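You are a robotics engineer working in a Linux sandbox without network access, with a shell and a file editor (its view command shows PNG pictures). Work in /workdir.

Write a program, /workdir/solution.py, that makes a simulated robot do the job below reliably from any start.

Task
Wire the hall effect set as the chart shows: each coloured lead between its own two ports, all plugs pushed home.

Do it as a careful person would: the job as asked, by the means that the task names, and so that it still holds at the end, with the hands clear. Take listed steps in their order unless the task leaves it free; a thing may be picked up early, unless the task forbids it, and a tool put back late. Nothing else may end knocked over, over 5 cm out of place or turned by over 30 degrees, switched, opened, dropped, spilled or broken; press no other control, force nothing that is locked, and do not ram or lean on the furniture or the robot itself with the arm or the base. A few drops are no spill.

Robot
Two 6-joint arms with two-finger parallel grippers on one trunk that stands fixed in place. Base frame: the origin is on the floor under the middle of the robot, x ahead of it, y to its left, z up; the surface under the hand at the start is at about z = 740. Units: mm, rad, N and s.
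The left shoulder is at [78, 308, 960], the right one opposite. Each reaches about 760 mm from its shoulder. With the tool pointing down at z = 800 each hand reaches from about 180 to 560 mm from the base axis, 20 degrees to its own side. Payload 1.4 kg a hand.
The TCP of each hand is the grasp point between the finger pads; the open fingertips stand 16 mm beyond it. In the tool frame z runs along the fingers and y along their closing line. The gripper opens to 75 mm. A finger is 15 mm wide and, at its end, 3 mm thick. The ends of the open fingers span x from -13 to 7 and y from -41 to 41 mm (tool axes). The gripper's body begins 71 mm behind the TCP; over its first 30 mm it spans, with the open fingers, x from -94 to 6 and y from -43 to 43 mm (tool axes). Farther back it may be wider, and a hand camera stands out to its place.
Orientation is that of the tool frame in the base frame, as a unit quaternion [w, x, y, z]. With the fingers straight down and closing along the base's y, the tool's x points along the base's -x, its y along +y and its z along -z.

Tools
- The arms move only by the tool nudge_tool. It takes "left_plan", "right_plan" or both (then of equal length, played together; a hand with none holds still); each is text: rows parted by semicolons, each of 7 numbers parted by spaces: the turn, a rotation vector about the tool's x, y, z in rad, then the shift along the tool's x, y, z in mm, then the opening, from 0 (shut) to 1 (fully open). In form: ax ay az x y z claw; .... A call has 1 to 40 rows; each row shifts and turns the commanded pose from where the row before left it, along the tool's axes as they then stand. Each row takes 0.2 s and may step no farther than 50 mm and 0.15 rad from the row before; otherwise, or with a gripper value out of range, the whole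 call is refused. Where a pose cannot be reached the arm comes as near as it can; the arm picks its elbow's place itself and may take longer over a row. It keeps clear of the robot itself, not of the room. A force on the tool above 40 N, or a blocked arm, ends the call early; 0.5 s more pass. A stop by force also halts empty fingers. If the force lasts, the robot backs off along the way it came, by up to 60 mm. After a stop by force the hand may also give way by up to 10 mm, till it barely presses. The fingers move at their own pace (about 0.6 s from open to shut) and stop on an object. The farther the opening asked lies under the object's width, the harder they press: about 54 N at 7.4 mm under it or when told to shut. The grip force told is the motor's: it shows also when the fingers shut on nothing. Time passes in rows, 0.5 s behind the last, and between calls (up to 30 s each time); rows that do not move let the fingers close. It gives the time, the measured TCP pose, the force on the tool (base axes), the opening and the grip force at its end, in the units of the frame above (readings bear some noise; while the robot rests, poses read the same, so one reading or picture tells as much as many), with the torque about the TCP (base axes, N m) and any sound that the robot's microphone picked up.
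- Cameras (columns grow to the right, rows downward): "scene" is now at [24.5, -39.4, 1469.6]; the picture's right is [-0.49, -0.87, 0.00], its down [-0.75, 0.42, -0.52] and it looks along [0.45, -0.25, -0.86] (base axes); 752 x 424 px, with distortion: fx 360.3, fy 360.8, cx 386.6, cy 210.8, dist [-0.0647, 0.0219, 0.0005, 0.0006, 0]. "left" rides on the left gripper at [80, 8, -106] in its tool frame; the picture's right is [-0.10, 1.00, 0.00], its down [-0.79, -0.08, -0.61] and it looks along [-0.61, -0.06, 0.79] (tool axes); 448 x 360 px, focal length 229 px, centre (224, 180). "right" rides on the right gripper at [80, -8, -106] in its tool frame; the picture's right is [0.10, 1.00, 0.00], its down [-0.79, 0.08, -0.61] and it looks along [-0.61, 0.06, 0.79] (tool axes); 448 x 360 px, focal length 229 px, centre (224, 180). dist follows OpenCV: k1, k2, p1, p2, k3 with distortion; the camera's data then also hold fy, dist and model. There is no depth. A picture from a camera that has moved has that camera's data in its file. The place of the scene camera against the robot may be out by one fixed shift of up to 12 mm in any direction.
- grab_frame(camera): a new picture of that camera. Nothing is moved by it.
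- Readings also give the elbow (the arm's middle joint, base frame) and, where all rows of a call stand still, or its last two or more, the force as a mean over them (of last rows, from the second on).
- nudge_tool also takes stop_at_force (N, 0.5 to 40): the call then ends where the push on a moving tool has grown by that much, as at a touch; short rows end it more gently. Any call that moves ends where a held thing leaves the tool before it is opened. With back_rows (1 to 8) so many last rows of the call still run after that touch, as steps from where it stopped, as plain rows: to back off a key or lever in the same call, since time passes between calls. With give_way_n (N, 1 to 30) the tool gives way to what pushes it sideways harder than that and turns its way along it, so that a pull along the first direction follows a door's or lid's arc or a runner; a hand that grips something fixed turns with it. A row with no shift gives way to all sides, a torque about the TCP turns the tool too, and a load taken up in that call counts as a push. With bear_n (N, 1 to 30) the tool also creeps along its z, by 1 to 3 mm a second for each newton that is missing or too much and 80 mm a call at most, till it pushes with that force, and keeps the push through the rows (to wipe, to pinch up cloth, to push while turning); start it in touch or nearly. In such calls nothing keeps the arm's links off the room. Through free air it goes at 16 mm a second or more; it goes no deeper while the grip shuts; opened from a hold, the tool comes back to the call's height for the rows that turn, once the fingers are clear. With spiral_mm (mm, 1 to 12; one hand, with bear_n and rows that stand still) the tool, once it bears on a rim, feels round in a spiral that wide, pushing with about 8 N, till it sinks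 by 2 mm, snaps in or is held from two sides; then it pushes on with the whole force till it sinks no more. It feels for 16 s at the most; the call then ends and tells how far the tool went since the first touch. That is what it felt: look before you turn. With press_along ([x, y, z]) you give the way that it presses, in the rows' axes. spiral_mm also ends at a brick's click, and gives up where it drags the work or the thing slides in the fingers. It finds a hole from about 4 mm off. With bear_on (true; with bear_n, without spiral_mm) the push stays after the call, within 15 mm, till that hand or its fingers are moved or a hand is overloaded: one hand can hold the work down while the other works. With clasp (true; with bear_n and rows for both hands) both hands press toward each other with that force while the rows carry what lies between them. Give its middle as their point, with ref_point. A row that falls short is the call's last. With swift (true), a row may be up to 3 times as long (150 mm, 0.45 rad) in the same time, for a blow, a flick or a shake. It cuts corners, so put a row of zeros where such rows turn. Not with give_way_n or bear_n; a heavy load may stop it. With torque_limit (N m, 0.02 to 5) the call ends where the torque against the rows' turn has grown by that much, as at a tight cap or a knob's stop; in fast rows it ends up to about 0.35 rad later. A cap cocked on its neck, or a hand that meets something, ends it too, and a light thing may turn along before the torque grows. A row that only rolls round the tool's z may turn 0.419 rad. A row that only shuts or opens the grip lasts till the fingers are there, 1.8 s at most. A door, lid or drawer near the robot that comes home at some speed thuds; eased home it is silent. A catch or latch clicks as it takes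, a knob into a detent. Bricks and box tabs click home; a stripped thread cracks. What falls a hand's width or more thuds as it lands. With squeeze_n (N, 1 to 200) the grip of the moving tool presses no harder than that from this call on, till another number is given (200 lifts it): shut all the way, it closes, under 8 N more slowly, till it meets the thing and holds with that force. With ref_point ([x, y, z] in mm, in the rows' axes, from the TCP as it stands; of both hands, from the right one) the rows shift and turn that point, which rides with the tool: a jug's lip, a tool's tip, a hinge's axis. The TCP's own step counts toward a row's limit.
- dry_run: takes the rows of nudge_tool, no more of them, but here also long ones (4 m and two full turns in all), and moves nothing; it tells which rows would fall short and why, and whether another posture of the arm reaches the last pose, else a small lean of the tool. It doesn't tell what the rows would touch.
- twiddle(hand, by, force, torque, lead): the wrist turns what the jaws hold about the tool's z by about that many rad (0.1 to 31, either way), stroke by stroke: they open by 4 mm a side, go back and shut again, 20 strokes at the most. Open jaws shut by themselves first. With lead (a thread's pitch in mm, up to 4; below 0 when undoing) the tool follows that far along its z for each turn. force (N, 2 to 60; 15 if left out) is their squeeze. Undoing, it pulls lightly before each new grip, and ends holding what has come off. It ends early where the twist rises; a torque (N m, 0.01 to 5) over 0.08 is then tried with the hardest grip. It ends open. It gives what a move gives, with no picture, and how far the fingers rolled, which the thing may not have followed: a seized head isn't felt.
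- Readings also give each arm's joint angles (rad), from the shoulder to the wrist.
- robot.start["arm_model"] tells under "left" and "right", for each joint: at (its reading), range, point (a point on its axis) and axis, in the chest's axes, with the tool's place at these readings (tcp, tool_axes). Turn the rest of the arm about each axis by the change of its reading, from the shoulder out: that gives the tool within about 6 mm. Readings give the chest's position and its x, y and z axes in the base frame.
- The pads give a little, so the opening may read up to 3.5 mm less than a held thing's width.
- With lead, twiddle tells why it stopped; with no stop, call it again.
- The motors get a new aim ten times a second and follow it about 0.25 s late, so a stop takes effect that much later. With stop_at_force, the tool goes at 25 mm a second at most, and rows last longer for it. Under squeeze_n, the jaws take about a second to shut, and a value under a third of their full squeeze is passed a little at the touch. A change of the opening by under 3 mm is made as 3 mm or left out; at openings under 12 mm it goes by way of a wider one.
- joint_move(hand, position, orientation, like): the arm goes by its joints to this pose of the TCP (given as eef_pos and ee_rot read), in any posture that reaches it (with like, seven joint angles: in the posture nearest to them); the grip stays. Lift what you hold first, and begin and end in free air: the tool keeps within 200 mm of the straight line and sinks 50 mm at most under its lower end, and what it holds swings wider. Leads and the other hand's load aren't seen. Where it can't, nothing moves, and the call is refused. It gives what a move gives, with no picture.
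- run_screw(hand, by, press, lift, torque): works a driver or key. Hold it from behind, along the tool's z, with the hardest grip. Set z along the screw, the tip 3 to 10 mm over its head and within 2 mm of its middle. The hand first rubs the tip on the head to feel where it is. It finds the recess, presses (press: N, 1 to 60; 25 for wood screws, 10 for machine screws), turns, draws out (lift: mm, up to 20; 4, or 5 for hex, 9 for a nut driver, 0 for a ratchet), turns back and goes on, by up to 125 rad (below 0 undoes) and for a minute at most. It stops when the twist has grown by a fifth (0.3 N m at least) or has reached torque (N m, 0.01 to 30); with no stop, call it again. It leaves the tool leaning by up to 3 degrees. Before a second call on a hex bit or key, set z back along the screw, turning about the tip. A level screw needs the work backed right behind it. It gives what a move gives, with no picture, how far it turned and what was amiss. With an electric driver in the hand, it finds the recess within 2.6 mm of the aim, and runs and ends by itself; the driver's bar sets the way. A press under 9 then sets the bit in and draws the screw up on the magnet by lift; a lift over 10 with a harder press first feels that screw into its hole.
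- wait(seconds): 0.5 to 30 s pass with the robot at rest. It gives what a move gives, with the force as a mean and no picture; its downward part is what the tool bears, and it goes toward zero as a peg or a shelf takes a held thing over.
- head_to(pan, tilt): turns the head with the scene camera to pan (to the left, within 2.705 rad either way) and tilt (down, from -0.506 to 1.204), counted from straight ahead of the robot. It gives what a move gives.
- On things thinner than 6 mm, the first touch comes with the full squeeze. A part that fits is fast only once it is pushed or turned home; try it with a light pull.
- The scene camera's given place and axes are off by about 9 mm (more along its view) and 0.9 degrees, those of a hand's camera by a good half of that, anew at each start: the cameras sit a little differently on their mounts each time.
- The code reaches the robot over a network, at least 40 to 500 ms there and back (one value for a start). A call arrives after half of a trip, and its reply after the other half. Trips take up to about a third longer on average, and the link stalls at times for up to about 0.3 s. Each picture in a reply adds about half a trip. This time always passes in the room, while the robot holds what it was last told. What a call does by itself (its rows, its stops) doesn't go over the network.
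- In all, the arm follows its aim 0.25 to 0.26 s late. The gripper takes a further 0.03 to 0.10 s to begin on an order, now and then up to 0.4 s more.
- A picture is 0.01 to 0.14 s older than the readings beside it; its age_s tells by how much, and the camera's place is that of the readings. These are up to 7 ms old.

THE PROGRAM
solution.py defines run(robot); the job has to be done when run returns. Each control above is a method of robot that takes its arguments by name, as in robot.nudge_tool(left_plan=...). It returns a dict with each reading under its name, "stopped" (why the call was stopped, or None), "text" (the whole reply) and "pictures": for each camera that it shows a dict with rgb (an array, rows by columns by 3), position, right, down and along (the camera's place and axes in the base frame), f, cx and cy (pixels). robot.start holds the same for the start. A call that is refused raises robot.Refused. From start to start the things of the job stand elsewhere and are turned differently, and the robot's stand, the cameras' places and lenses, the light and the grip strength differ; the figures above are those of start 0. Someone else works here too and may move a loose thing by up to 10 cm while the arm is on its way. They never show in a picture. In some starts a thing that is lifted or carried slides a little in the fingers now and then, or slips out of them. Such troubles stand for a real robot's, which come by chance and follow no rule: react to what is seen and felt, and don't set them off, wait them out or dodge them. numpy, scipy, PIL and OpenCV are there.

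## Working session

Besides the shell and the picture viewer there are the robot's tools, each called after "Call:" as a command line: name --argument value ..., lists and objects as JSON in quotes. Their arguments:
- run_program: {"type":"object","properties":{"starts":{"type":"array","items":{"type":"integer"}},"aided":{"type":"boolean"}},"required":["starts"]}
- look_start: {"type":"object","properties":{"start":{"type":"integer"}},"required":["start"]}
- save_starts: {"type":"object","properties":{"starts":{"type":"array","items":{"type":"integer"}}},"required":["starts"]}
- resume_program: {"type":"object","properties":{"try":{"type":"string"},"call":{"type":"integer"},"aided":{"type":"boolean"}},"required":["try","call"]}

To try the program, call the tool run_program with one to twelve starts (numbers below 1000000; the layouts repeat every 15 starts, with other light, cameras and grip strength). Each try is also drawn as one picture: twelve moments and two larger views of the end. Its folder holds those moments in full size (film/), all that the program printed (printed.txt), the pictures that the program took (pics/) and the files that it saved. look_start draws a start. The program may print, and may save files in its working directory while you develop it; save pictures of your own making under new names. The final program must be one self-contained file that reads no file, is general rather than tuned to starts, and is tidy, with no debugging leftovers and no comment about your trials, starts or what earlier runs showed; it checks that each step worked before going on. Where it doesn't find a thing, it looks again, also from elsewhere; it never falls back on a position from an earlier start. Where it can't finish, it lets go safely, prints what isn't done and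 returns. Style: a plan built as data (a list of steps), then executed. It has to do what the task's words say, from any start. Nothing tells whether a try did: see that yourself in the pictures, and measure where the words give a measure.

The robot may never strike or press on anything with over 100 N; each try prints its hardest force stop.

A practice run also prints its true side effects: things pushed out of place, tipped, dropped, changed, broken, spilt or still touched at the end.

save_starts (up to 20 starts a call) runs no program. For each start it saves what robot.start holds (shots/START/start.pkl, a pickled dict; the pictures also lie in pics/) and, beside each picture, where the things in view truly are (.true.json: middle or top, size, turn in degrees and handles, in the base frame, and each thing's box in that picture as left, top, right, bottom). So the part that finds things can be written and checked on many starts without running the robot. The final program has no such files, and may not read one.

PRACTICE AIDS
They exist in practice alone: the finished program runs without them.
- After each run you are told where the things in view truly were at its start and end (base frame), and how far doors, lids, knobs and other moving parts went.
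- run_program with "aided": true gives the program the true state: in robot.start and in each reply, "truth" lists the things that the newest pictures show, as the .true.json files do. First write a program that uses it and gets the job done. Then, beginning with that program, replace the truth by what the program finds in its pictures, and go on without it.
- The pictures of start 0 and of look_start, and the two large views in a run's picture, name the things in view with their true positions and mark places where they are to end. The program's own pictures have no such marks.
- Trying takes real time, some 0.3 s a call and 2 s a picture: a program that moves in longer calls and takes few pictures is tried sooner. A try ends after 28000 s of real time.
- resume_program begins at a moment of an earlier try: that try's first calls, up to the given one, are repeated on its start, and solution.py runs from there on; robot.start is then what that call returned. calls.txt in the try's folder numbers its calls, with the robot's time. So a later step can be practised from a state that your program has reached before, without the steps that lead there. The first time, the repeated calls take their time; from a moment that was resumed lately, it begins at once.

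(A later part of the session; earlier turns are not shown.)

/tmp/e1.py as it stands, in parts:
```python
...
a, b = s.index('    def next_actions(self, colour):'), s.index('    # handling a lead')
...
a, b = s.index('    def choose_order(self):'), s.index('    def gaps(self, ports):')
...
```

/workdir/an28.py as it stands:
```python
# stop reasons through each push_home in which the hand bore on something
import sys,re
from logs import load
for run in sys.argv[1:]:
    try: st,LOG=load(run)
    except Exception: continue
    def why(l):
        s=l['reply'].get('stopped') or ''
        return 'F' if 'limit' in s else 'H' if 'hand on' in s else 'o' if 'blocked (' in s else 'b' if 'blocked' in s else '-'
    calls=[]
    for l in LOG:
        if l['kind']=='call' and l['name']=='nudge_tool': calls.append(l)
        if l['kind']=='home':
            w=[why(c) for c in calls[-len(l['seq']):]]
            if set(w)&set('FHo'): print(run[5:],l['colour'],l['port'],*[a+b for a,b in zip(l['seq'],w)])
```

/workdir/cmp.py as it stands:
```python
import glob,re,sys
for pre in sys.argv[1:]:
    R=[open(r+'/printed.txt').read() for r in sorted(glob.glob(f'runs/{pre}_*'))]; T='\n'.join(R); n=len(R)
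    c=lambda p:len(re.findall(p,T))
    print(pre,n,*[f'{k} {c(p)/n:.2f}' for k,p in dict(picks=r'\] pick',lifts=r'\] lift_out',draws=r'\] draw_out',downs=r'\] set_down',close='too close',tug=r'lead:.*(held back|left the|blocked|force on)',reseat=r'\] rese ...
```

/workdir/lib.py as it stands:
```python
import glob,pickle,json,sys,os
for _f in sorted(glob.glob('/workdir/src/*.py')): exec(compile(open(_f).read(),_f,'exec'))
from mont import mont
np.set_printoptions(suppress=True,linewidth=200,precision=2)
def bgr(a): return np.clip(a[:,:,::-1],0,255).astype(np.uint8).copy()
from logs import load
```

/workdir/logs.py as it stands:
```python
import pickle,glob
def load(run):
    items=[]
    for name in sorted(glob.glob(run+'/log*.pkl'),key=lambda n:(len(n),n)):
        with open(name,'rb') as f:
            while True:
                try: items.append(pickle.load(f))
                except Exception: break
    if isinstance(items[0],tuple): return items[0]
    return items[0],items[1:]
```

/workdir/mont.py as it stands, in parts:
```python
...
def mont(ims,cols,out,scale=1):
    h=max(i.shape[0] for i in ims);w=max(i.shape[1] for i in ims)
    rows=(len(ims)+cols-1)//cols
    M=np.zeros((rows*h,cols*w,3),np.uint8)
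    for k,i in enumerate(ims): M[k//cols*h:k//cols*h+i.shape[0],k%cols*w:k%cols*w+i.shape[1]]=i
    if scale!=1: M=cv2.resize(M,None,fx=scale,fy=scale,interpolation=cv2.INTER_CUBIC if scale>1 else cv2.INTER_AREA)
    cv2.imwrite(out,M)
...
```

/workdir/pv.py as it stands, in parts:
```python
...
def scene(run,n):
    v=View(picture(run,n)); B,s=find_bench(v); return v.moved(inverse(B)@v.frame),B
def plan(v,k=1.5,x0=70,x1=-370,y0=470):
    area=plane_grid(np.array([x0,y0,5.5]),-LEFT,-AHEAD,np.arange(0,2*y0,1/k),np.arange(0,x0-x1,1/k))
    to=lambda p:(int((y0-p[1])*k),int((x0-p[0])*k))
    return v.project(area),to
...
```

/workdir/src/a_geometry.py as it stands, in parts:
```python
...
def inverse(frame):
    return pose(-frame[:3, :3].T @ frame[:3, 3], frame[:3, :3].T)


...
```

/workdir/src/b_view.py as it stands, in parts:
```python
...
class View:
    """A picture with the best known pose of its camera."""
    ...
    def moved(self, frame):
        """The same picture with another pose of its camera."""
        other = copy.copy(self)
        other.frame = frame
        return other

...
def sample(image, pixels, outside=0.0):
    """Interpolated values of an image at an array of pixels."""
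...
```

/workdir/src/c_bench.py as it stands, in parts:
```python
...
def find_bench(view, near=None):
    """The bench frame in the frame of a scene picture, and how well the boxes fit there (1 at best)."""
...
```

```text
                                                                                                                                                                                                                                                                                                                                                                                                                                                                                                                                                                                                                                                                                                                                                                                                                                                                                                                                                                                                                                                                                                                                                                                                                                                                                                                                                                                                                                                                                                                                                                                                                                                                                                                                                                                                                                                                                                                                                                                                                                                                                                                                                                                                                                                              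                                                                                                                                                                                                                                                                                                        
FILLED 12 time 677 calls 436

start 168: the program ran to its end; ended at 984 s after 531 calls; force stops 2, the hardest at 40 N; side effects: none; picture: runs/055_start168/film.png
truly, at the start (base frame, mm): blue lead middle [238.0, 185.0, 741.0]; blue plug middle [329.0, 267.0, 745.0], turned -68.0 degrees; blue plug middle [360.0, 189.0, 745.0], turned -68.0 degrees; red lead middle [347.0, 86.0, 743.0]; red plug middle [460.0, 133.0, 745.0], turned -88.0 degrees; red plug middle [463.0, 48.0, 745.0], turned -88.0 degrees; white lead middle [318.0, -42.0, 743.0]; white plug middle [436.0, 4.0, 745.0], turned -85.0 degrees; white plug middle [428.0, -80.0, 745.0], turned -87.0 degrees; black lead middle [357.0, -64.0, 743.0]; black plug middle [478.0, -45.0, 745.0], turned -102.0 degrees; black plug middle [459.0, -129.0, 745.0], turned -98.0 degrees; yellow lead middle [329.0, -241.0, 743.0]; yellow plug middle [440.0, -190.0, 745.0], turned -86.0 degrees; yellow plug middle [447.0, -275.0, 745.0], turned -86.0 degrees; green lead middle [337.0, -288.0, 743.0]
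truly, at the end (base frame, mm): blue lead middle [436.0, -167.0, 758.0]; blue plug middle [543.0, -78.0, 776.0], turned -90.0 degrees; blue plug middle [543.0, -255.0, 776.0], turned -90.0 degrees; red lead middle [438.0, 150.0, 754.0]; red plug middle [543.0, 235.0, 776.0], turned -90.0 degrees; red plug middle [543.0, 57.0, 776.0], turned -90.0 degrees; white lead middle [436.0, -212.0, 757.0]; white plug middle [543.0, -123.0, 776.0], turned -90.0 degrees; white plug middle [543.0, -300.0, 776.0], turned -90.0 degrees; black lead middle [443.0, 79.0, 758.0]; black plug middle [543.0, 190.0, 776.0], turned -90.0 degrees; black plug middle [543.0, -33.0, 776.0], turned -90.0 degrees; yellow lead middle [443.0, -99.0, 757.0]; yellow plug middle [543.0, 12.0, 776.0], turned -90.0 degrees; yellow plug middle [543.0, -210.0, 776.0], turned -90.0 degrees; green lead middle [477.0, 209.0, 769.0]
                                                                                                                                                                                                                                                                                                                                                                                                                                                                                                                                                                                                                                                                                                                                                                                                                                                                                                                                                                                                                                                                                                                                                                                                                                                                                                                                                                                                                                                                                                                                                    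                                                                                                                                                                                                                                                                                                                                                                                                                                                                                                                                                                                                                                                                                                                                                                                                                                                                                                                                                                                                                  
FILLED 12 time 983 calls 531

start 169: the program ran to its end; ended at 983 s after 495 calls; force stops 4, the hardest at 40 N; side effects: none; picture: runs/055_start169/film.png
truly, at the start (base frame, mm): blue lead middle [286.0, 178.0, 743.0]; blue plug middle [386.0, 239.0, 745.0], turned -79.0 degrees; blue plug middle [413.0, 157.0, 745.0], turned -83.0 degrees; red lead middle [288.0, 158.0, 743.0]; red plug middle [407.0, 188.0, 745.0], turned -96.0 degrees; red plug middle [397.0, 104.0, 745.0], turned -97.0 degrees; white lead middle [302.0, -41.0, 743.0]; white plug middle [379.0, 54.0, 745.0], turned -59.0 degrees; white plug middle [422.0, -20.0, 745.0], turned -59.0 degrees; black lead middle [303.0, -154.0, 743.0]; black plug middle [411.0, -97.0, 745.0], turned -83.0 degrees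; black plug middle [422.0, -182.0, 745.0], turned -84.0 degrees; yellow lead middle [254.0, -212.0, 744.0]; yellow plug middle [376.0, -225.0, 745.0], turned -115.0 degrees; yellow plug middle [338.0, -301.0, 745.0], turned -117.0 degrees; green lead middle [310.0, -406.0, 743.0]
truly, at the end (base frame, mm): blue lead middle [417.0, -234.0, 765.0]; blue plug middle [493.0, -128.0, 776.0], turned -90.0 degrees; blue plug middle [493.0, -305.0, 776.0], turned 90.0 degrees; red lead middle [386.0, 98.0, 757.0]; red plug middle [493.0, 185.0, 776.0], turned -90.0 degrees; red plug middle [493.0, 7.0, 776.0], turned -90.0 degrees; white lead middle [386.0, -263.0, 758.0]; white plug middle [493.0, -173.0, 776.0], turned -91.0 degrees; white plug middle [493.0, -350.0, 776.0], turned -90.0 degrees; black lead middle [393.0, 29.0, 756.0]; black plug middle [493.0, 140.0, 776.0], turned -90.0 degrees; black plug middle [493.0, -83.0, 776.0], turned -90.0 degrees; yellow lead middle [393.0, -149.0, 758.0]; yellow plug middle [493.0, -38.0, 776.0], turned -90.0 degrees; yellow plug middle [493.0, -260.0, 776.0], turned -90.0 degrees; green lead middle [396.0, 141.0, 772.0]
                                                                                                                                                                                                                                                                                                                                                                                                                                                                                                                                                                                                                                                                                                                                                                                                                                                                                                                                                                                                                                                                                                                                                                                                                                                          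                                                                                                                                                                                                                                                                                                                                                                                                                                                                                                                                                                                                                                                                                                                                                                                                                                                                                                                                                                                                                                                                                                                                                                                                                                                                                                            
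FILLED 12 time 982 calls 495

start 170: the program ran to its end; ended at 853 s after 480 calls; force stops 0; side effects: none; picture: runs/055_start170/film.png
truly, at the start (base frame, mm): blue lead middle [289.0, 232.0, 743.0]; blue plug middle [400.0, 283.0, 745.0], turned -86.0 degrees; blue plug middle [406.0, 198.0, 745.0], turned -86.0 degrees; red lead middle [384.0, 87.0, 743.0]; red plug middle [494.0, 139.0, 745.0], turned -85.0 degrees; red plug middle [501.0, 54.0, 745.0], turned -85.0 degrees; white lead middle [329.0, -9.0, 743.0]; white plug middle [447.0, 21.0, 745.0], turned -96.0 degrees; white plug middle [438.0, -63.0, 745.0], turned -96.0 degrees; black lead middle [368.0, -184.0, 743.0]; black plug middle [487.0, -153.0, 745.0], turned -96.0 degrees; black plug middle [478.0, -239.0, 745.0], turned -96.0 degrees; yellow lead middle [283.0, -214.0, 743.0]; yellow plug middle [404.0, -196.0, 745.0], turned -102.0 degrees; yellow plug middle [386.0, -279.0, 745.0], turned -102.0 degrees; green lead middle [331.0, -481.0, 743.0]
truly, at the end (base frame, mm): blue lead middle [480.0, -292.0, 771.0]; blue plug middle [543.0, -178.0, 776.0], turned -90.0 degrees; blue plug middle [543.0, -355.0, 776.0], turned -91.0 degrees; red lead middle [437.0, 47.0, 756.0]; red plug middle [543.0, 135.0, 776.0], turned -90.0 degrees; red plug middle [543.0, -43.0, 776.0], turned -90.0 degrees; white lead middle [465.0, -331.0, 762.0]; white plug middle [543.0, -400.0, 776.0], turned 90.0 degrees; white plug middle [543.0, -223.0, 776.0], turned -90.0 degrees; black lead middle [466.0, -19.0, 765.0]; black plug middle [543.0, -132.0, 776.0], turned -90.0 degrees; black plug middle [543.0, 90.0, 776.0], turned -90.0 degrees; yellow lead middle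 [443.0, -197.0, 758.0]; yellow plug middle [543.0, -88.0, 776.0], turned -90.0 degrees; yellow plug middle [543.0, -310.0, 776.0], turned -90.0 degrees; green lead middle [436.0, 90.0, 758.0]
                                                                                                                                                                                                                                                                                                                                                                                                                                                                                                                                                                                                                                                                                                                                                                                                                                                                                                                                                                                                                                                                                                                                                                                                                                                                                                                                                                                                                                                                                                                                                                                                                                                                                                                                                                                                                                                                                                                                                                                                                                                                                                                                                                                                                                                                                               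                                                                                                                                                                                                                                                                       
FILLED 12 time 852 calls 480

start 171: the program ran to its end; ended at 908 s after 467 calls; force stops 0; side effects: none; picture: runs/055_start171/film.png
truly, at the start (base frame, mm): blue lead middle [305.0, 314.0, 741.0]; blue plug middle [425.0, 287.0, 745.0], turned -124.0 degrees; blue plug middle [379.0, 218.0, 745.0], turned -120.0 degrees; red lead middle [329.0, 182.0, 743.0]; red plug middle [451.0, 176.0, 745.0], turned -112.0 degrees; red plug middle [417.0, 98.0, 745.0], turned -113.0 degrees; white lead middle [322.0, 11.0, 743.0]; white plug middle [441.0, 38.0, 745.0], turned -97.0 degrees; white plug middle [430.0, -46.0, 745.0], turned -97.0 degrees; black lead middle [316.0, -164.0, 743.0]; black plug middle [432.0, -124.0, 745.0], turned -91.0 degrees; black plug middle [430.0, -209.0, 745.0], turned -91.0 degrees; yellow lead middle [273.0, -330.0, 743.0]; yellow plug middle [390.0, -293.0, 745.0], turned -93.0 degrees; yellow plug middle [386.0, -378.0, 745.0], turned -93.0 degrees; green lead middle [363.0, -535.0, 743.0]
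truly, at the end (base frame, mm): blue lead middle [407.0, -275.0, 763.0]; blue plug middle [493.0, -355.0, 776.0], turned -91.0 degrees; blue plug middle [493.0, -178.0, 776.0], turned -90.0 degrees; red lead middle [387.0, 49.0, 756.0]; red plug middle [493.0, 135.0, 776.0], turned -90.0 degrees; red plug middle [493.0, -43.0, 776.0], turned -90.0 degrees; white lead middle [386.0, -311.0, 757.0]; white plug middle [493.0, -223.0, 776.0], turned -90.0 degrees; white plug middle [493.0, -400.0, 776.0], turned -90.0 degrees; black lead middle [393.0, -24.0, 757.0]; black plug middle [493.0, 90.0, 776.0], turned -90.0 degrees; black plug middle [493.0, -133.0, 776.0], turned -90.0 degrees; yellow lead middle [393.0, -199.0, 756.0]; yellow plug middle [493.0, -88.0, 776.0], turned -90.0 degrees; yellow plug middle [493.0, -310.0, 776.0], turned -90.0 degrees; green lead middle [407.0, 97.0, 764.0]
                                                                                                                                                                                                                                                                                                                                                                                                                                                                                                                                                                                                                                                                                                                                                                                                                                                                                                                                                                                                                                                                                                                                                                                                                                                                                                                                                                                                                                                                                                                                                 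                                                                                                                                                                                                                                                                                                                                                                                                                                                                                                                                                                                                                                                                                                                                                                                                                                                                                                                                                                                                                     
FILLED 12 time 908 calls 467
```

```bash
cd /workdir && cat src/*.py > solution.py; python3 an24.py 055 | cut -c1-200; python3 cmp.py 050 055 2>&1 | tail -3; python3 an28.py runs/055_*; for r in runs/055_*; do echo "== ${r:9}"; grep -v "^    \(try\|home\|gaps\|held\|astray\)\|^\[.*\(pick\|insert\|lift_out\|set_down\|draw_out\)\|^ *$\|too close\|FILLED" $r/printed.txt | cut -c1-130; done | head -120
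```

```text
green 32 unseen 0 [-0.35 -0.3  -0.28 -0.26 -0.23 -0.2  -0.19 -0.18 -0.17 -0.14 -0.14 -0.14
 -0.12 -0.11 -0.1  -0.1  -0.06 -0.05 -0.03 -0.01  0.01  0.03  0.09  0.1
  0.11  0.12  0.16  0.17  0.18  0.22  0.3   0.8 ]
0 144 unseen 0 ('pct 50 80 90 95 99', array([0.06, 0.37, 0.78, 0.98, 1.16]))
1 1 unseen 0 [0.32]
left short []
again 11
055_start168 4 1 home 14:12.8(-3) 17:14.5!(-1) 17:14.6!(-1)
050 12 picks 15.33 lifts 4.67 draws 0.92 downs 1.25 close 1.00 tug 0.00 reseat 0.67 over 0.00 clear 0.00 thud 0.00 again 1.08 trouble 2.08 time [697, 814, 833, 856, 864, 871, 893, 893, 1017, 1028, 1059, 1196]
055 12 picks 16.33 lifts 4.50 draws 1.25 downs 1.75 close 1.17 tug 0.50 reseat 0.00 over 0.00 clear 0.00 thud 0.00 again 0.92 trouble 2.33 time [677, 715, 744, 746, 852, 866, 908, 958, 982, 983, 1038, 1096]
055_start168 green 3 14:12.3b 17:15.0b 20:18.8!b 20:18.8!F
055_start168 blue 7 14:12.8(-3)H 17:14.5!(-1)H 17:14.6!(-1)H
== start160
== start161
black lead: the black plug at -76, -51, turned -45 is not there
    look #389 fit 0.54 pitch 13 pin [-0.4 -0.4  8.1] sock 1  9.4
green lead: the plug did not go into port SHIELD as it was held
blue lead: the hand is held back by 44 mm
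== start162
black lead: the black plug at -72, -14, turned -29 cannot be taken as it lies
black lead: the black plug at -73, -14, turned -29 cannot be taken as it lies
green lead: the hand is held back by 17 mm
== start163
[672 #408] press_again 5
== start164
    182 stopped in row 2 (right hand): the force on the tool passed its limit at 40 N (the readings are from
[670 #404] press_again 5
== start165
    213 stopped in row 1 (right hand): the force on the tool passed its limit at 40 N (the readings are from
yellow lead: right arm: stopped in row 1 (right hand): the force on the tool passed its limit at 40 N (the readings are from after
    218 stopped in row 2 (right hand): the force on the tool passed its limit at 40 N (the readings are from
    245 stopped in row 1 (right hand): the force on the tool passed its limit at 40 N (the readings are from
[790 #452] press_again 5
== start166
black lead: the fingers closed to 0.0 mm on the black plug at -154, -9, turned 87
blue lead: the hand is held back by 16 mm
blue lead: the hand is held back by 47 mm
blue lead: the blue plug at -88, -29, turned 61 cannot be taken as it lies
[849 #525] press_again 5
[902 #552] press_again 8
== start167
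== start168
    303 stopped in row 6 (right hand): the force on the tool passed its limit at 40 N (the readings are from
    404 stopped in row 2 (left hand): the force on the tool passed its limit at 40 N (the readings are from 
    MOVED #424 blue 4 None -> [542.0, -78.0, 776.0]
[858 #472] press_again 3
[919 #502] press_again 7
    MOVED #507 blue 4 542.0 -> [543.0, -78.0, 776.0]
== start169
    135 stopped in row 1 (right hand): the force on the tool passed its limit at 40 N (the readings are from
    219 stopped in row 2 (right hand): the force on the tool passed its limit at 40 N (the readings are from
    247 stopped in row 2 (left hand): the force on the tool passed its limit at 40 N (the readings are from 
    305 stopped in row 2 (right hand): the force on the tool passed its limit at 40 N (the readings are from
[852 #437] press_again 5
[916 #466] press_again 8
== start170
blue lead: the hand is held back by 38 mm
blue lead: the blue cord at -124, -104, turned -173 is not there
[778 #444] press_again 5
== start171
black lead: the black plug at -75, -10, turned -14 cannot be taken as it lies
[827 #431] press_again 5
```

```bash
cd /workdir && for n in 161 162 166 170; do echo "== $n"; grep -v "^    \(try\|home\|gaps\|astray\)\|^ *$" runs/055_start$n/printed.txt | grep -B6 -A5 "held back" | cut -c1-150; done; cat pl.py | head -30
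```

```text
== 161
[830 #561] pick left blue plug at -188, 362, turned -6 tilt 0.6 back False cost 1.3
[842 #568] lift_out [-115.36   -8.75  465.  ]
[854 #571] insert 7
[879 #588] pick right blue cord at -126, -78, turned 179 tilt 0.25 back True cost 7.8 lead 80 plug [-198.  -77.]
    held risk 0.6 width 1.8
[891 #595] draw_out right blue cord at -165, -277, turned 57 tilt 0.25 back True cost 7.8 lead 80 plug [-126. -216.]
blue lead: the hand is held back by 44 mm
[896 #598] set_down right blue cord at -126, -71, turned 179 tilt 0.25 back True cost 8.0 lead 80 plug [-198.  -70.]
[906 #607] pick left blue plug at -162, -28, turned 109 tilt 0.5 back True cost 2.6
[927 #618] set_down left blue plug at -191, 30, turned 57 tilt 0.5 back True cost 2.6
[942 #627] pick right blue plug at -191, 32, turned 99 tilt 0.5 back False cost 1.3
[958 #636] insert 10
== 162
green lead: the green cord at -172, 92, turned 97 lies too close to another cord
[753 #411] pick right green plug at -186, 190, turned 93 tilt 0.6 back False cost 9.3
green lead: the green plug at -184, 191, turned 97 lies too close to another cord
[771 #417] pick left green cord at -172, 52, turned 94 tilt 0.25 back True cost 9.7 lead 140 plug [-180.  168.]
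    held risk 1.0 width 2.2
[786 #424] draw_out left green cord at -202, 198, turned 57 tilt 0.25 back True cost 9.7 lead 140 plug [-139.  296.]
green lead: the hand is held back by 17 mm
[791 #427] set_down left green cord at -169, 52, turned 88 tilt 0.25 back True cost 10.1 lead 140 plug [-165.  169.]
[805 #437] pick right green plug at -210, 189, turned 110 tilt 0.6 back False cost 1.8
[827 #446] set_down right green plug at -176, 0, turned 0 tilt 0.6 back False cost 1.8
[843 #455] pick left green plug at -207, 36, turned 59 tilt 0.4 back False cost 2.2
[859 #464] insert 0
== 166
[484 #306] pick left blue plug at -107, 400, turned 14 tilt 0.5 back False cost 0.8
[496 #313] lift_out [-93.01   7.82 465.  ]
[508 #316] insert 7
[557 #350] pick right blue cord at -143, -63, turned -6 tilt 0.25 back False cost 7.2 lead 80 plug [-71. -70.]
    held risk 0.6 width 1.2
[570 #357] draw_out right blue cord at -182, -90, turned 0 tilt 0.25 back False cost 7.2 lead 80 plug [-110.  -90.]
blue lead: the hand is held back by 16 mm
[574 #360] set_down right blue cord at -143, -63, turned -6 tilt 0.25 back False cost 7.5 lead 80 plug [-71. -70.]
[587 #371] pick right blue cord at -123, -74, turned -6 tilt 0.25 back False cost 7.4 lead 80 plug [-52. -81.]
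    held risk 0.6 width 0.5
[599 #378] draw_out right blue cord at -182, -90, turned 0 tilt 0.25 back False cost 7.4 lead 80 plug [-110.  -90.]
blue lead: the hand is held back by 47 mm
[604 #381] set_down right blue cord at -123, -73, turned -0 tilt 0.25 back False cost 7.6 lead 80 plug [-51. -73.]
[615 #390] pick right blue cord at -187, -104, turned 74 tilt 0.25 back False cost 10.0 lead 160 plug [-155.    8.]
    held risk 0.6 width 1.6
[629 #397] draw_out right blue cord at -167, -169, turned 57 tilt 0.25 back False cost 10.0 lead 160 plug [-104.  -70.]
[643 #404] pick right blue plug at -88, -29, turned 61 tilt 0.5 back False cost 1.0
== 170
[605 #350] insert 7
[633 #366] pick right blue plug at -155, -25, turned 74 tilt 0.5 back False cost 4.3
blue lead: the blue plug at -154, -29, turned 77 lies too close to another cord
[644 #372] pick right blue cord at -189, -77, turned 14 tilt 0.25 back False cost 7.4 lead 70 plug [-128.  -61.]
    held risk 0.6 width 0.9
[658 #379] draw_out right blue cord at -178, -225, turned 0 tilt 0.25 back False cost 7.4 lead 70 plug [-115. -225.]
blue lead: the hand is held back by 38 mm
[664 #382] set_down right blue cord at -188, -79, turned 20 tilt 0.25 back False cost 7.4 lead 70 plug [-129.  -57.]
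[675 #390] pick right blue plug at -159, -17, turned 93 tilt 0.5 back False cost 8.1
blue lead: the blue plug at -158, -19, turned 96 lies too close to another cord
[688 #396] pick right blue cord at -124, -104, turned -173 tilt 0.25 back True cost 8.6 lead 110 plug [-223. -116.]
blue lead: the blue cord at -124, -104, turned -173 is not there
# pl.py 035_105 lo hi [cols] [every]: plan views of all scene pictures between two calls
from pv import *
import re
run=sys.argv[1]; lo,hi=int(sys.argv[2]),int(sys.argv[3]); cols=int(sys.argv[4]) if len(sys.argv)>4 else 3
every=int(sys.argv[5]) if len(sys.argv)>5 else 1
r,s=run.split('_'); ns=sorted(int(os.path.basename(p).split('_')[0]) for p in glob.glob(f'runs/{r}_start{s}/pics/*_scene.png'))
ns=[n for i,n in enumerate(ns) if lo<=n<=hi and (i==0 or n-ns[i-1]>3)][::every]; print(ns)
ims=[]
for n in ns[:15]:
    v,B=scene(run,n); px,to=plan(v,0.8,60,-330,390); im=bgr(sample(v.rgb,px)); cv2.putText(im,str(n),(2,14),0,.5,(0,255,255),1); ims.append(im)
mont(ims,cols,'v/a.png')
```

```bash
cd /workdir && python3 - <<'EOF'
from pv import *
ims=[]
for run,lo in (('055_161',588),('055_161',607),('055_166',350),('055_166',371),('055_170',372),('055_170',390)):
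    r,s=run.split('_'); ns=sorted(int(os.path.basename(p).split('_')[0]) for p in glob.glob(f'runs/{r}_start{s}/pics/*_scene.png'))
    n=max(k for k in ns if k<=lo)
    v,B=scene(run,n); px,to=plan(v,1.0,60,-330,390); im=bgr(sample(v.rgb,px)); cv2.putText(im,f'{run} {n}',(2,14),0,.5,(0,255,255),1); ims.append(im)
mont(ims,2,'v/a.png')
EOF
```

```text
(no output)
```

View /workdir/v/a.png

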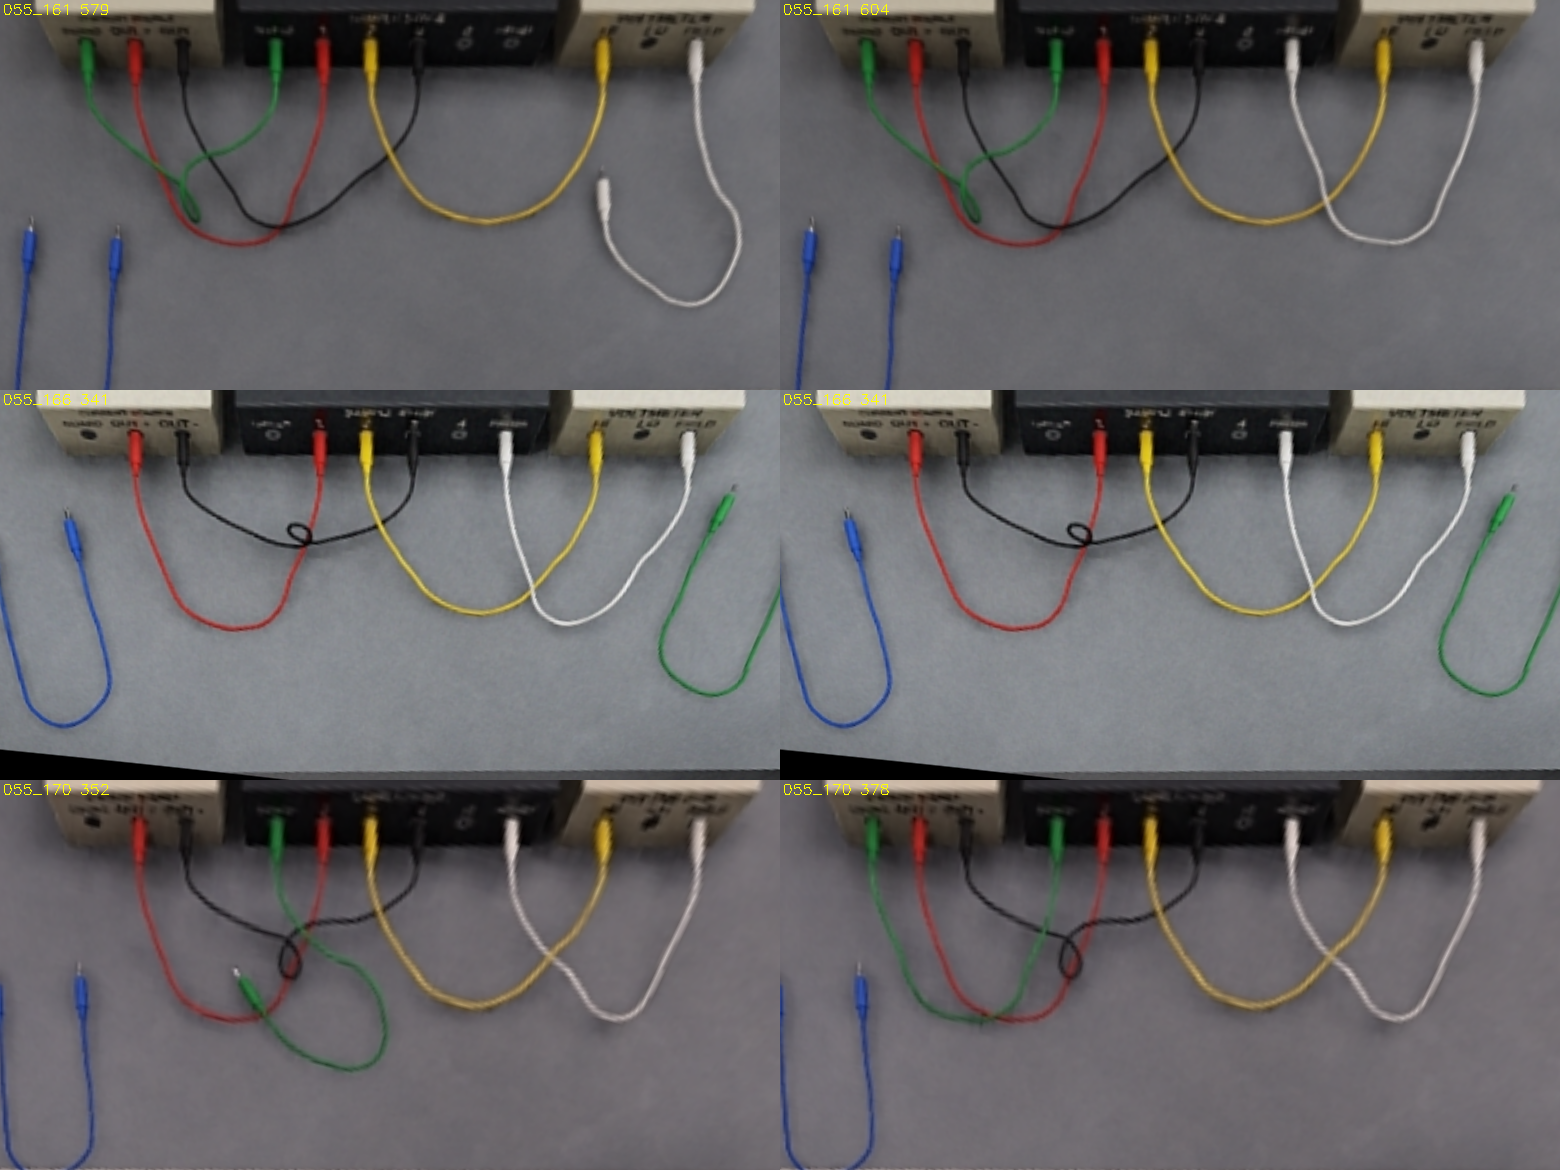

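```bash
cd /workdir && cat pv.py | head -30; python3 - <<'EOF'
from pv import *
from logs import load
ims=[]
for run,los in (('055_start161',(588,607)),('055_start166',(350,371)),('055_start170',(372,390))):
    st,LOG=load('runs/'+run)
    for lo in los:
        l=[l for l in LOG if l['kind']=='pic' and l['cam']=='scene' and l['call']<=lo][-1]
        view=View(l['pic']); B,_=find_bench(view,None); v=view.moved(inverse(B)@view.frame)
        px,to=plan(v,1.4,30,-280,290); im=bgr(sample(v.rgb,px)); cv2.putText(im,f'{run} {l["call"]}',(2,14),0,.5,(0,255,255),1); ims.append(im)
mont(ims,2,'v/a.png')
EOF
```

```text
# pv.py 035_101:53 ... [colour] : plan views of saved scene pictures with the plugs found
from lib import *
from PIL import Image
def picture(run,n,cam='scene'):
    r,s=run.split('_'); p=f'runs/{r}_start{s}/pics/{int(n):03d}_{cam}'
    d=json.load(open(p+'.json')); d['rgb']=np.array(Image.open(p+'.png').convert('RGB')); return d
def scene(run,n):
    v=View(picture(run,n)); B,s=find_bench(v); return v.moved(inverse(B)@v.frame),B
def plan(v,k=1.5,x0=70,x1=-370,y0=470):
    area=plane_grid(np.array([x0,y0,5.5]),-LEFT,-AHEAD,np.arange(0,2*y0,1/k),np.arange(0,x0-x1,1/k))
    to=lambda p:(int((y0-p[1])*k),int((x0-p[0])*k))
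    return v.project(area),to
if __name__=='__main__':
    ims=[]; cols=[a for a in sys.argv[1:] if ':' not in a] or COLOURS
    for a in sys.argv[1:]:
        if ':' not in a: continue
        run,n=a.split(':'); v,B=scene(run,n); S=Survey(v); px,to=plan(v,1.0)
        im=bgr(sample(v.rgb,px)); sh=(np.nan_to_num(sample(S.shares[cols[0]],px),nan=.15).clip(0,1)*255).astype(np.uint8); sh=np.dstack([sh]*3).copy()
        for c in cols:
            P=S.plugs(c); print(a,c,[(p,round(p.score,2)) for p in P])
            for p in P: cv2.arrowedLine(sh,to(p.position),to(apply(p.frame,PIN)),(0,0,255),1)
        ims+=[im,sh]
    mont(ims,2,'v/a.png')
```

View /workdir/v/a.png

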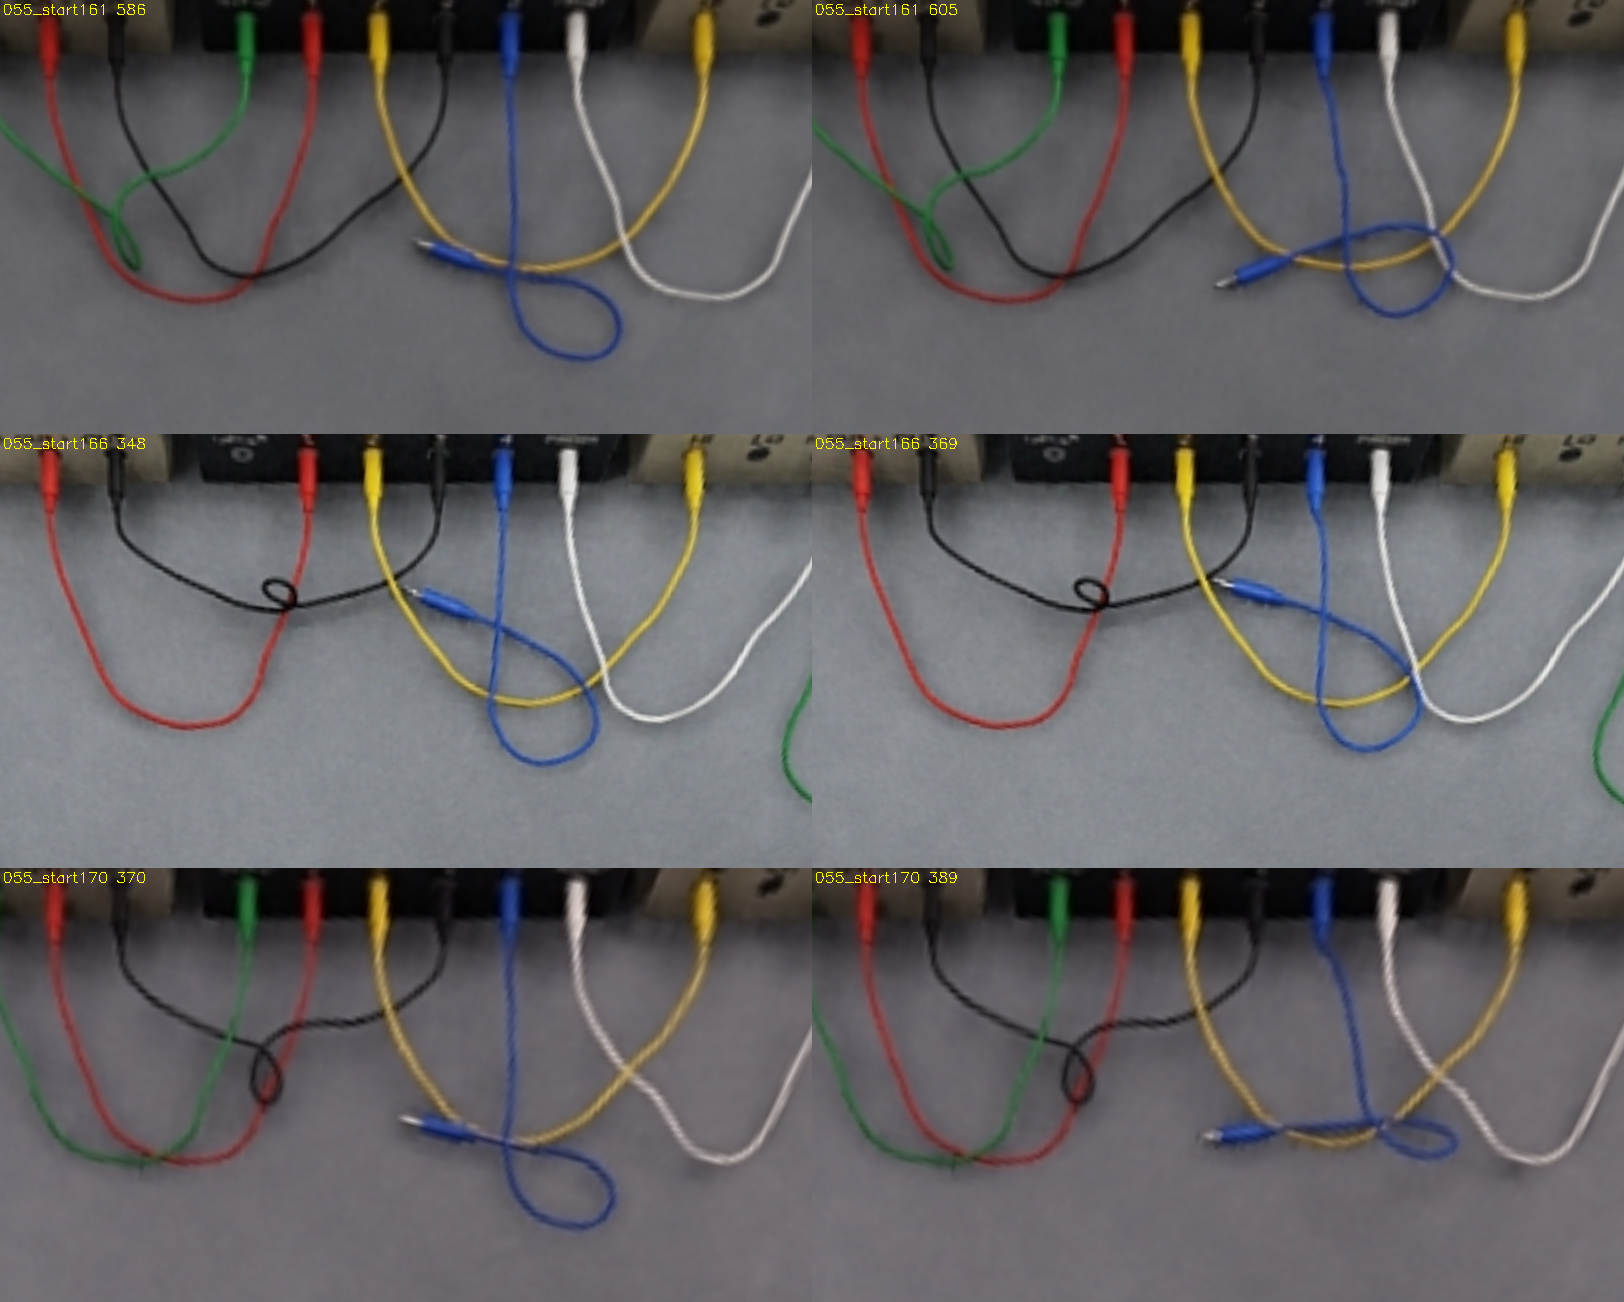

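```bash
cd /workdir && sed -n 146,296p src/d_plugs.py; sed -n 386,425p src/d_plugs.py
```

```text
    weights = np.array([sign * PART_WEIGHTS[part] / np.sum((parts == part) & (signs == sign))
                        for part, sign in zip(parts, signs)])
    return values @ weights


def trace_cord(view, share, start, yaw, length):
    """Points, CORD_STEP apart, along the cord that leaves a point of the table in a direction, as far as it is seen."""
    paths, yaws, scores, seen = np.array([[[*start[:2], CORD_RADIUS]]]), np.array([yaw]), np.zeros(1), np.ones((1, 1))
    for _ in range(int(length / CORD_STEP)):
        parents, bends = grid(np.arange(len(paths)), np.linspace(-0.6, 0.6, 9)).T
        parents = parents.astype(int)
        yaws = yaws[parents] + bends
        ends = paths[parents, -1] + yaw_rotations(yaws)[:, :, 0] * CORD_STEP
        values = np.minimum(np.nan_to_num(sample(share, view.project(ends), np.nan), nan=0.25), 0.8)
        values *= (ends[:, 0] < -12) | (np.abs(ends[:, 1]) > ROW_END + 12)
        again = np.linalg.norm(paths[parents, :-4] - ends[:, None], axis=2) < 5
        scores = scores[parents] + values * ~again.any(axis=1) - 1.5 * bends ** 2
        order = np.argsort(-scores)
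        cells = np.round(np.c_[ends[order, :2] / 2, yaws[order] / 0.25])
        kept = order[np.sort(np.unique(cells, axis=0, return_index=True)[1])[:80]]
        paths = np.concatenate([paths[parents[kept]], ends[kept, None]], axis=1)
        yaws, scores, seen = yaws[kept], scores[kept], np.c_[seen[parents[kept]], values[kept]]
    return paths[0, :np.cumsum(seen[0] - 0.35).argmax() + 1]


class Plug:
    """A plug as seen lying on the table."""

    name, radius, lead = "plug", SLEEVE_RADIUS, 0.0
    widths = (8.0, 11.6)          # what the opening reads with it held

    def __init__(self, colour, position, yaw, score=1.0):
        self.colour, self.position, self.yaw, self.score = colour, np.asarray(position, float), wrap(yaw), score
        self.frame = level_pose(*position, yaw)

    def __repr__(self):
        x, y, _ = self.position
        return f"{self.colour} {self.name} at {x:.0f}, {y:.0f}, turned {math.degrees(self.yaw):.0f}"

    def at(self, position):
        """The same piece at another place of the table."""
        moved = copy.copy(self)
        Plug.__init__(moved, self.colour, [*position[:2], self.radius], self.yaw, self.score)
        return moved

    def plug(self):
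        """The plug that lies at this piece."""
        return self

    def cord(self, view, share, length):
        return trace_cord(view, share, apply(self.frame, AHEAD * BOOT_END), self.yaw + math.pi, length)

    def seen_in(self, view, share):
        """The same plug as a closer picture shows it; None if it is not there."""
        x, y, _ = self.position
        found = find_plugs(view, share, self.colour, table_area(x - 45, x + 45, y - 45, y + 45), 4, self.yaw)
        near = [plug for plug in found if plug.score > 0.55 and abs(wrap(plug.yaw - self.yaw)) < 0.6]
        return min(near, key=lambda plug: np.linalg.norm(plug.position - self.position), default=None)

    def laid(self, place):
        """Where it lies when the plug lies at a place."""
        return place


class Cord(Plug):
    """A straight bit of cord on the table, headed toward its loose plug, whose middle is lead mm further along."""

    name, radius, widths = "cord", CORD_RADIUS, (0.45, 4.6)

    def __init__(self, colour, position, yaw, score, lead):
        super().__init__(colour, position, yaw, score)
        self.lead, self.trail = lead, 0.9 * min(lead, 130)

    def plug(self):
        return Plug(self.colour, self.position + heading(self.yaw) * self.trail, self.yaw)

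    def seen_in(self, view, share):
        asides, turns = grid(np.arange(-20, 21.0), np.arange(-0.6, 0.61, 0.1)).T
        middles = apply(self.frame, LEFT * asides[:, None])
        rotations = yaw_rotations(self.yaw + turns)
        probes = grid(np.arange(-12, 13, 4.0), [-5, -0.7, 0.7, 5], [0]) @ rotations.transpose(0, 2, 1)
        values = np.nan_to_num(sample(share, view.project(middles[:, None] + probes))).reshape(len(turns), -1, 4)
        scores = values.mean(axis=1) @ [-0.5, 0.5, 0.5, -0.5]
        best = (scores - np.abs(asides) / 70 - np.abs(turns) / 5).argmax()
        cord = Cord(self.colour, middles[best], self.yaw + turns[best], scores[best], self.lead)
        return cord if cord.score > 0.5 else None

    def laid(self, place):
        return Cord(self.colour, place.position - heading(place.yaw) * self.trail, place.yaw, 1.0, self.lead)


def fit_lying_plug(view, share, colour, position, yaws, span):
    """The best fitting plug within span mm of a position, from rough to fine."""
    pixel = np.linalg.norm(position - view.frame[:3, 3]) / view.focal[0]
    steps = np.linspace(-1, 1, 5)
    for fine in (0, 1, 2, 3):
        slack = max(0.9 * pixel, (2.6, 1.8, 1.2, 0.9)[fine])
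        tries = grid(steps * span, steps * span * (0.6 if fine else 0.5), yaws)
        rotations = yaw_rotations(tries[:, 2])
        origins = position + rotations[:, :, 0] * tries[:, :1] + rotations[:, :, 1] * tries[:, 1:2]
        scores = plug_scores(view, share, origins, rotations, slack)
        best = scores.argmax()
        position, yaw = origins[best], tries[best, 2]
        yaws, span = yaw + steps * (0.16, 0.08, 0.04, 0.0)[fine], (3.6, 1.8, 0.9, 0.0)[fine]
    score = plug_scores(view, share, position[None], yaw_rotations(np.array([yaw])), max(1.2 * pixel, 1.8))[0]
    return Plug(colour, position, yaw, float(score))


def find_plugs(view, share, colour, area, most, likely_yaw=None):
    """Plugs of one colour that lie in an area of the table, the best fit first; the cord tells which end is which."""
    flat = np.nan_to_num(sample(share, view.project(area)))
    disc = cv2.getStructuringElement(cv2.MORPH_ELLIPSE, (11, 11)).astype(np.float32)
    thick = cv2.filter2D(flat, -1, disc / disc.sum())
    stout = cv2.GaussianBlur(np.maximum(thick - 0.45, 0), (0, 0), 5) * (thick > 0.45)
    stout *= cv2.blur(flat, (41, 41)) < 0.7

    def merit(plug):
        expected = 0 if likely_yaw is None else math.cos(plug.yaw - likely_yaw)
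        return plug.score + 0.025 * len(plug.cord(view, share, 50)) + 0.08 * expected

    plugs = []
    for row, column in peaks(stout, 0.02, 13)[:most]:
        plug = fit_lying_plug(view, share, colour, area[row, column], np.radians(np.arange(0, 360, 12.0)), 7.0)
        if plug.score > 0.3:
            reversed_yaws = plug.yaw + math.pi + np.linspace(-0.2, 0.2, 3)
            plugs += [plug, fit_lying_plug(view, share, colour, plug.position, reversed_yaws, 10.0)]
    kept = []
    for plug in sorted(plugs, key=merit, reverse=True):
        offsets = [apply(inverse(better.frame), plug.position) for better in kept]
        if all(abs(along) > 30 or abs(aside) > 8 for along, aside, _ in offsets):
            kept.append(plug)
    return kept


def table_area(x_from, x_to, y_from, y_to):
    """Points 1 mm apart at the height of a lying plug's axis."""
    return plane_grid(UP * SLEEVE_RADIUS, LEFT, AHEAD, np.arange(y_from, y_to), np.arange(x_from, x_to))


def clutter(view, shares, piece, points, slop):
    """How much of other things, shadows aside, lies at a grid of points in the frame of a plug or cord."""
    pixels = view.project(apply(piece.frame, points))
    seen = {colour: np.nan_to_num(sample(share, pixels)) for colour, share in shares.items()}
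    beyond = np.abs(points[..., 1]) - piece.radius
    seen[piece.colour] *= beyond > 2 * slop
    patches, _ = ndimage.label(seen["black"] > 0.6)
    sizes = np.bincount(patches[beyond > 3 * slop], minlength=patches.max() + 1)
    seen["black"] *= (patches > 0) & (sizes[patches] > 10)
    return np.clip(np.max(list(seen.values()), axis=0) * 2 - 0.5, 0, 1)



    def cords(self, colour, plugs, anchors):
        """Straight bits of a lead's cord, traced from its loose plugs and, less surely, from the port that holds it."""
        share = self.shares[colour]
        traces = [(plug.cord(self.view, share, 200), -BOOT_END, 0.7) for plug in plugs]
        for anchor in anchors:
            start = self.view.on_plane(self.view.project(anchor), np.zeros(3), UP)
            points = trace_cord(self.view, share, start, math.pi, CORD_LENGTH)
            traces.append((points[:15:-1], CORD_LENGTH - BOOT_END - len(points) * CORD_STEP, 0.3))
        found = []
        for points, lead, trust in traces:
            for k in range(3, len(points) - 3, 2):
                before, after = (math.atan2(*(points[n] - points[n + 3])[1::-1]) for n in (k - 3, k))
                bend, to_plug = wrap(after - before), lead + k * CORD_STEP
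                if abs(bend) < 0.6 and 55 <= to_plug <= 240:
                    found.append(Cord(colour, points[k], before + bend / 2, trust - abs(bend) / 2, to_plug))
        return found

    def touches(self, colour, others):
        """Whether a lead crosses or lies against one of the other colours."""
        near = ndimage.binary_dilation(self.maps[colour], iterations=2)
        return any((near & self.maps[other])[4:-8].sum() > 1 for other in others)

    def in_front_of(self, port):
        """How much each colour shows right in front of a port; black and white are lost there, and get a guess."""
        steps = np.arange(-12, 13.0)
        rgb = sample(self.view.rgb, self.view.project(PORTS[port] + grid([-3], steps, steps)))
        shares = colour_shares(rgb, np.median(self.view.rgb[table_mask(self.view)], axis=0))
        return {colour: share.max() - np.median(share) if colour in HUES else 0.3 for colour, share in shares.items()}

    def crowding(self, colour, points):
        """How thickly the other leads lie about these points of the table."""
        others = np.any([cells for name, cells in self.maps.items() if name != colour], axis=0).astype(np.float32)
        return sample(cv2.GaussianBlur(others, (0, 0), 3.2), (points[..., 1::-1] + [420, 340]) / 4, 1.0)
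```

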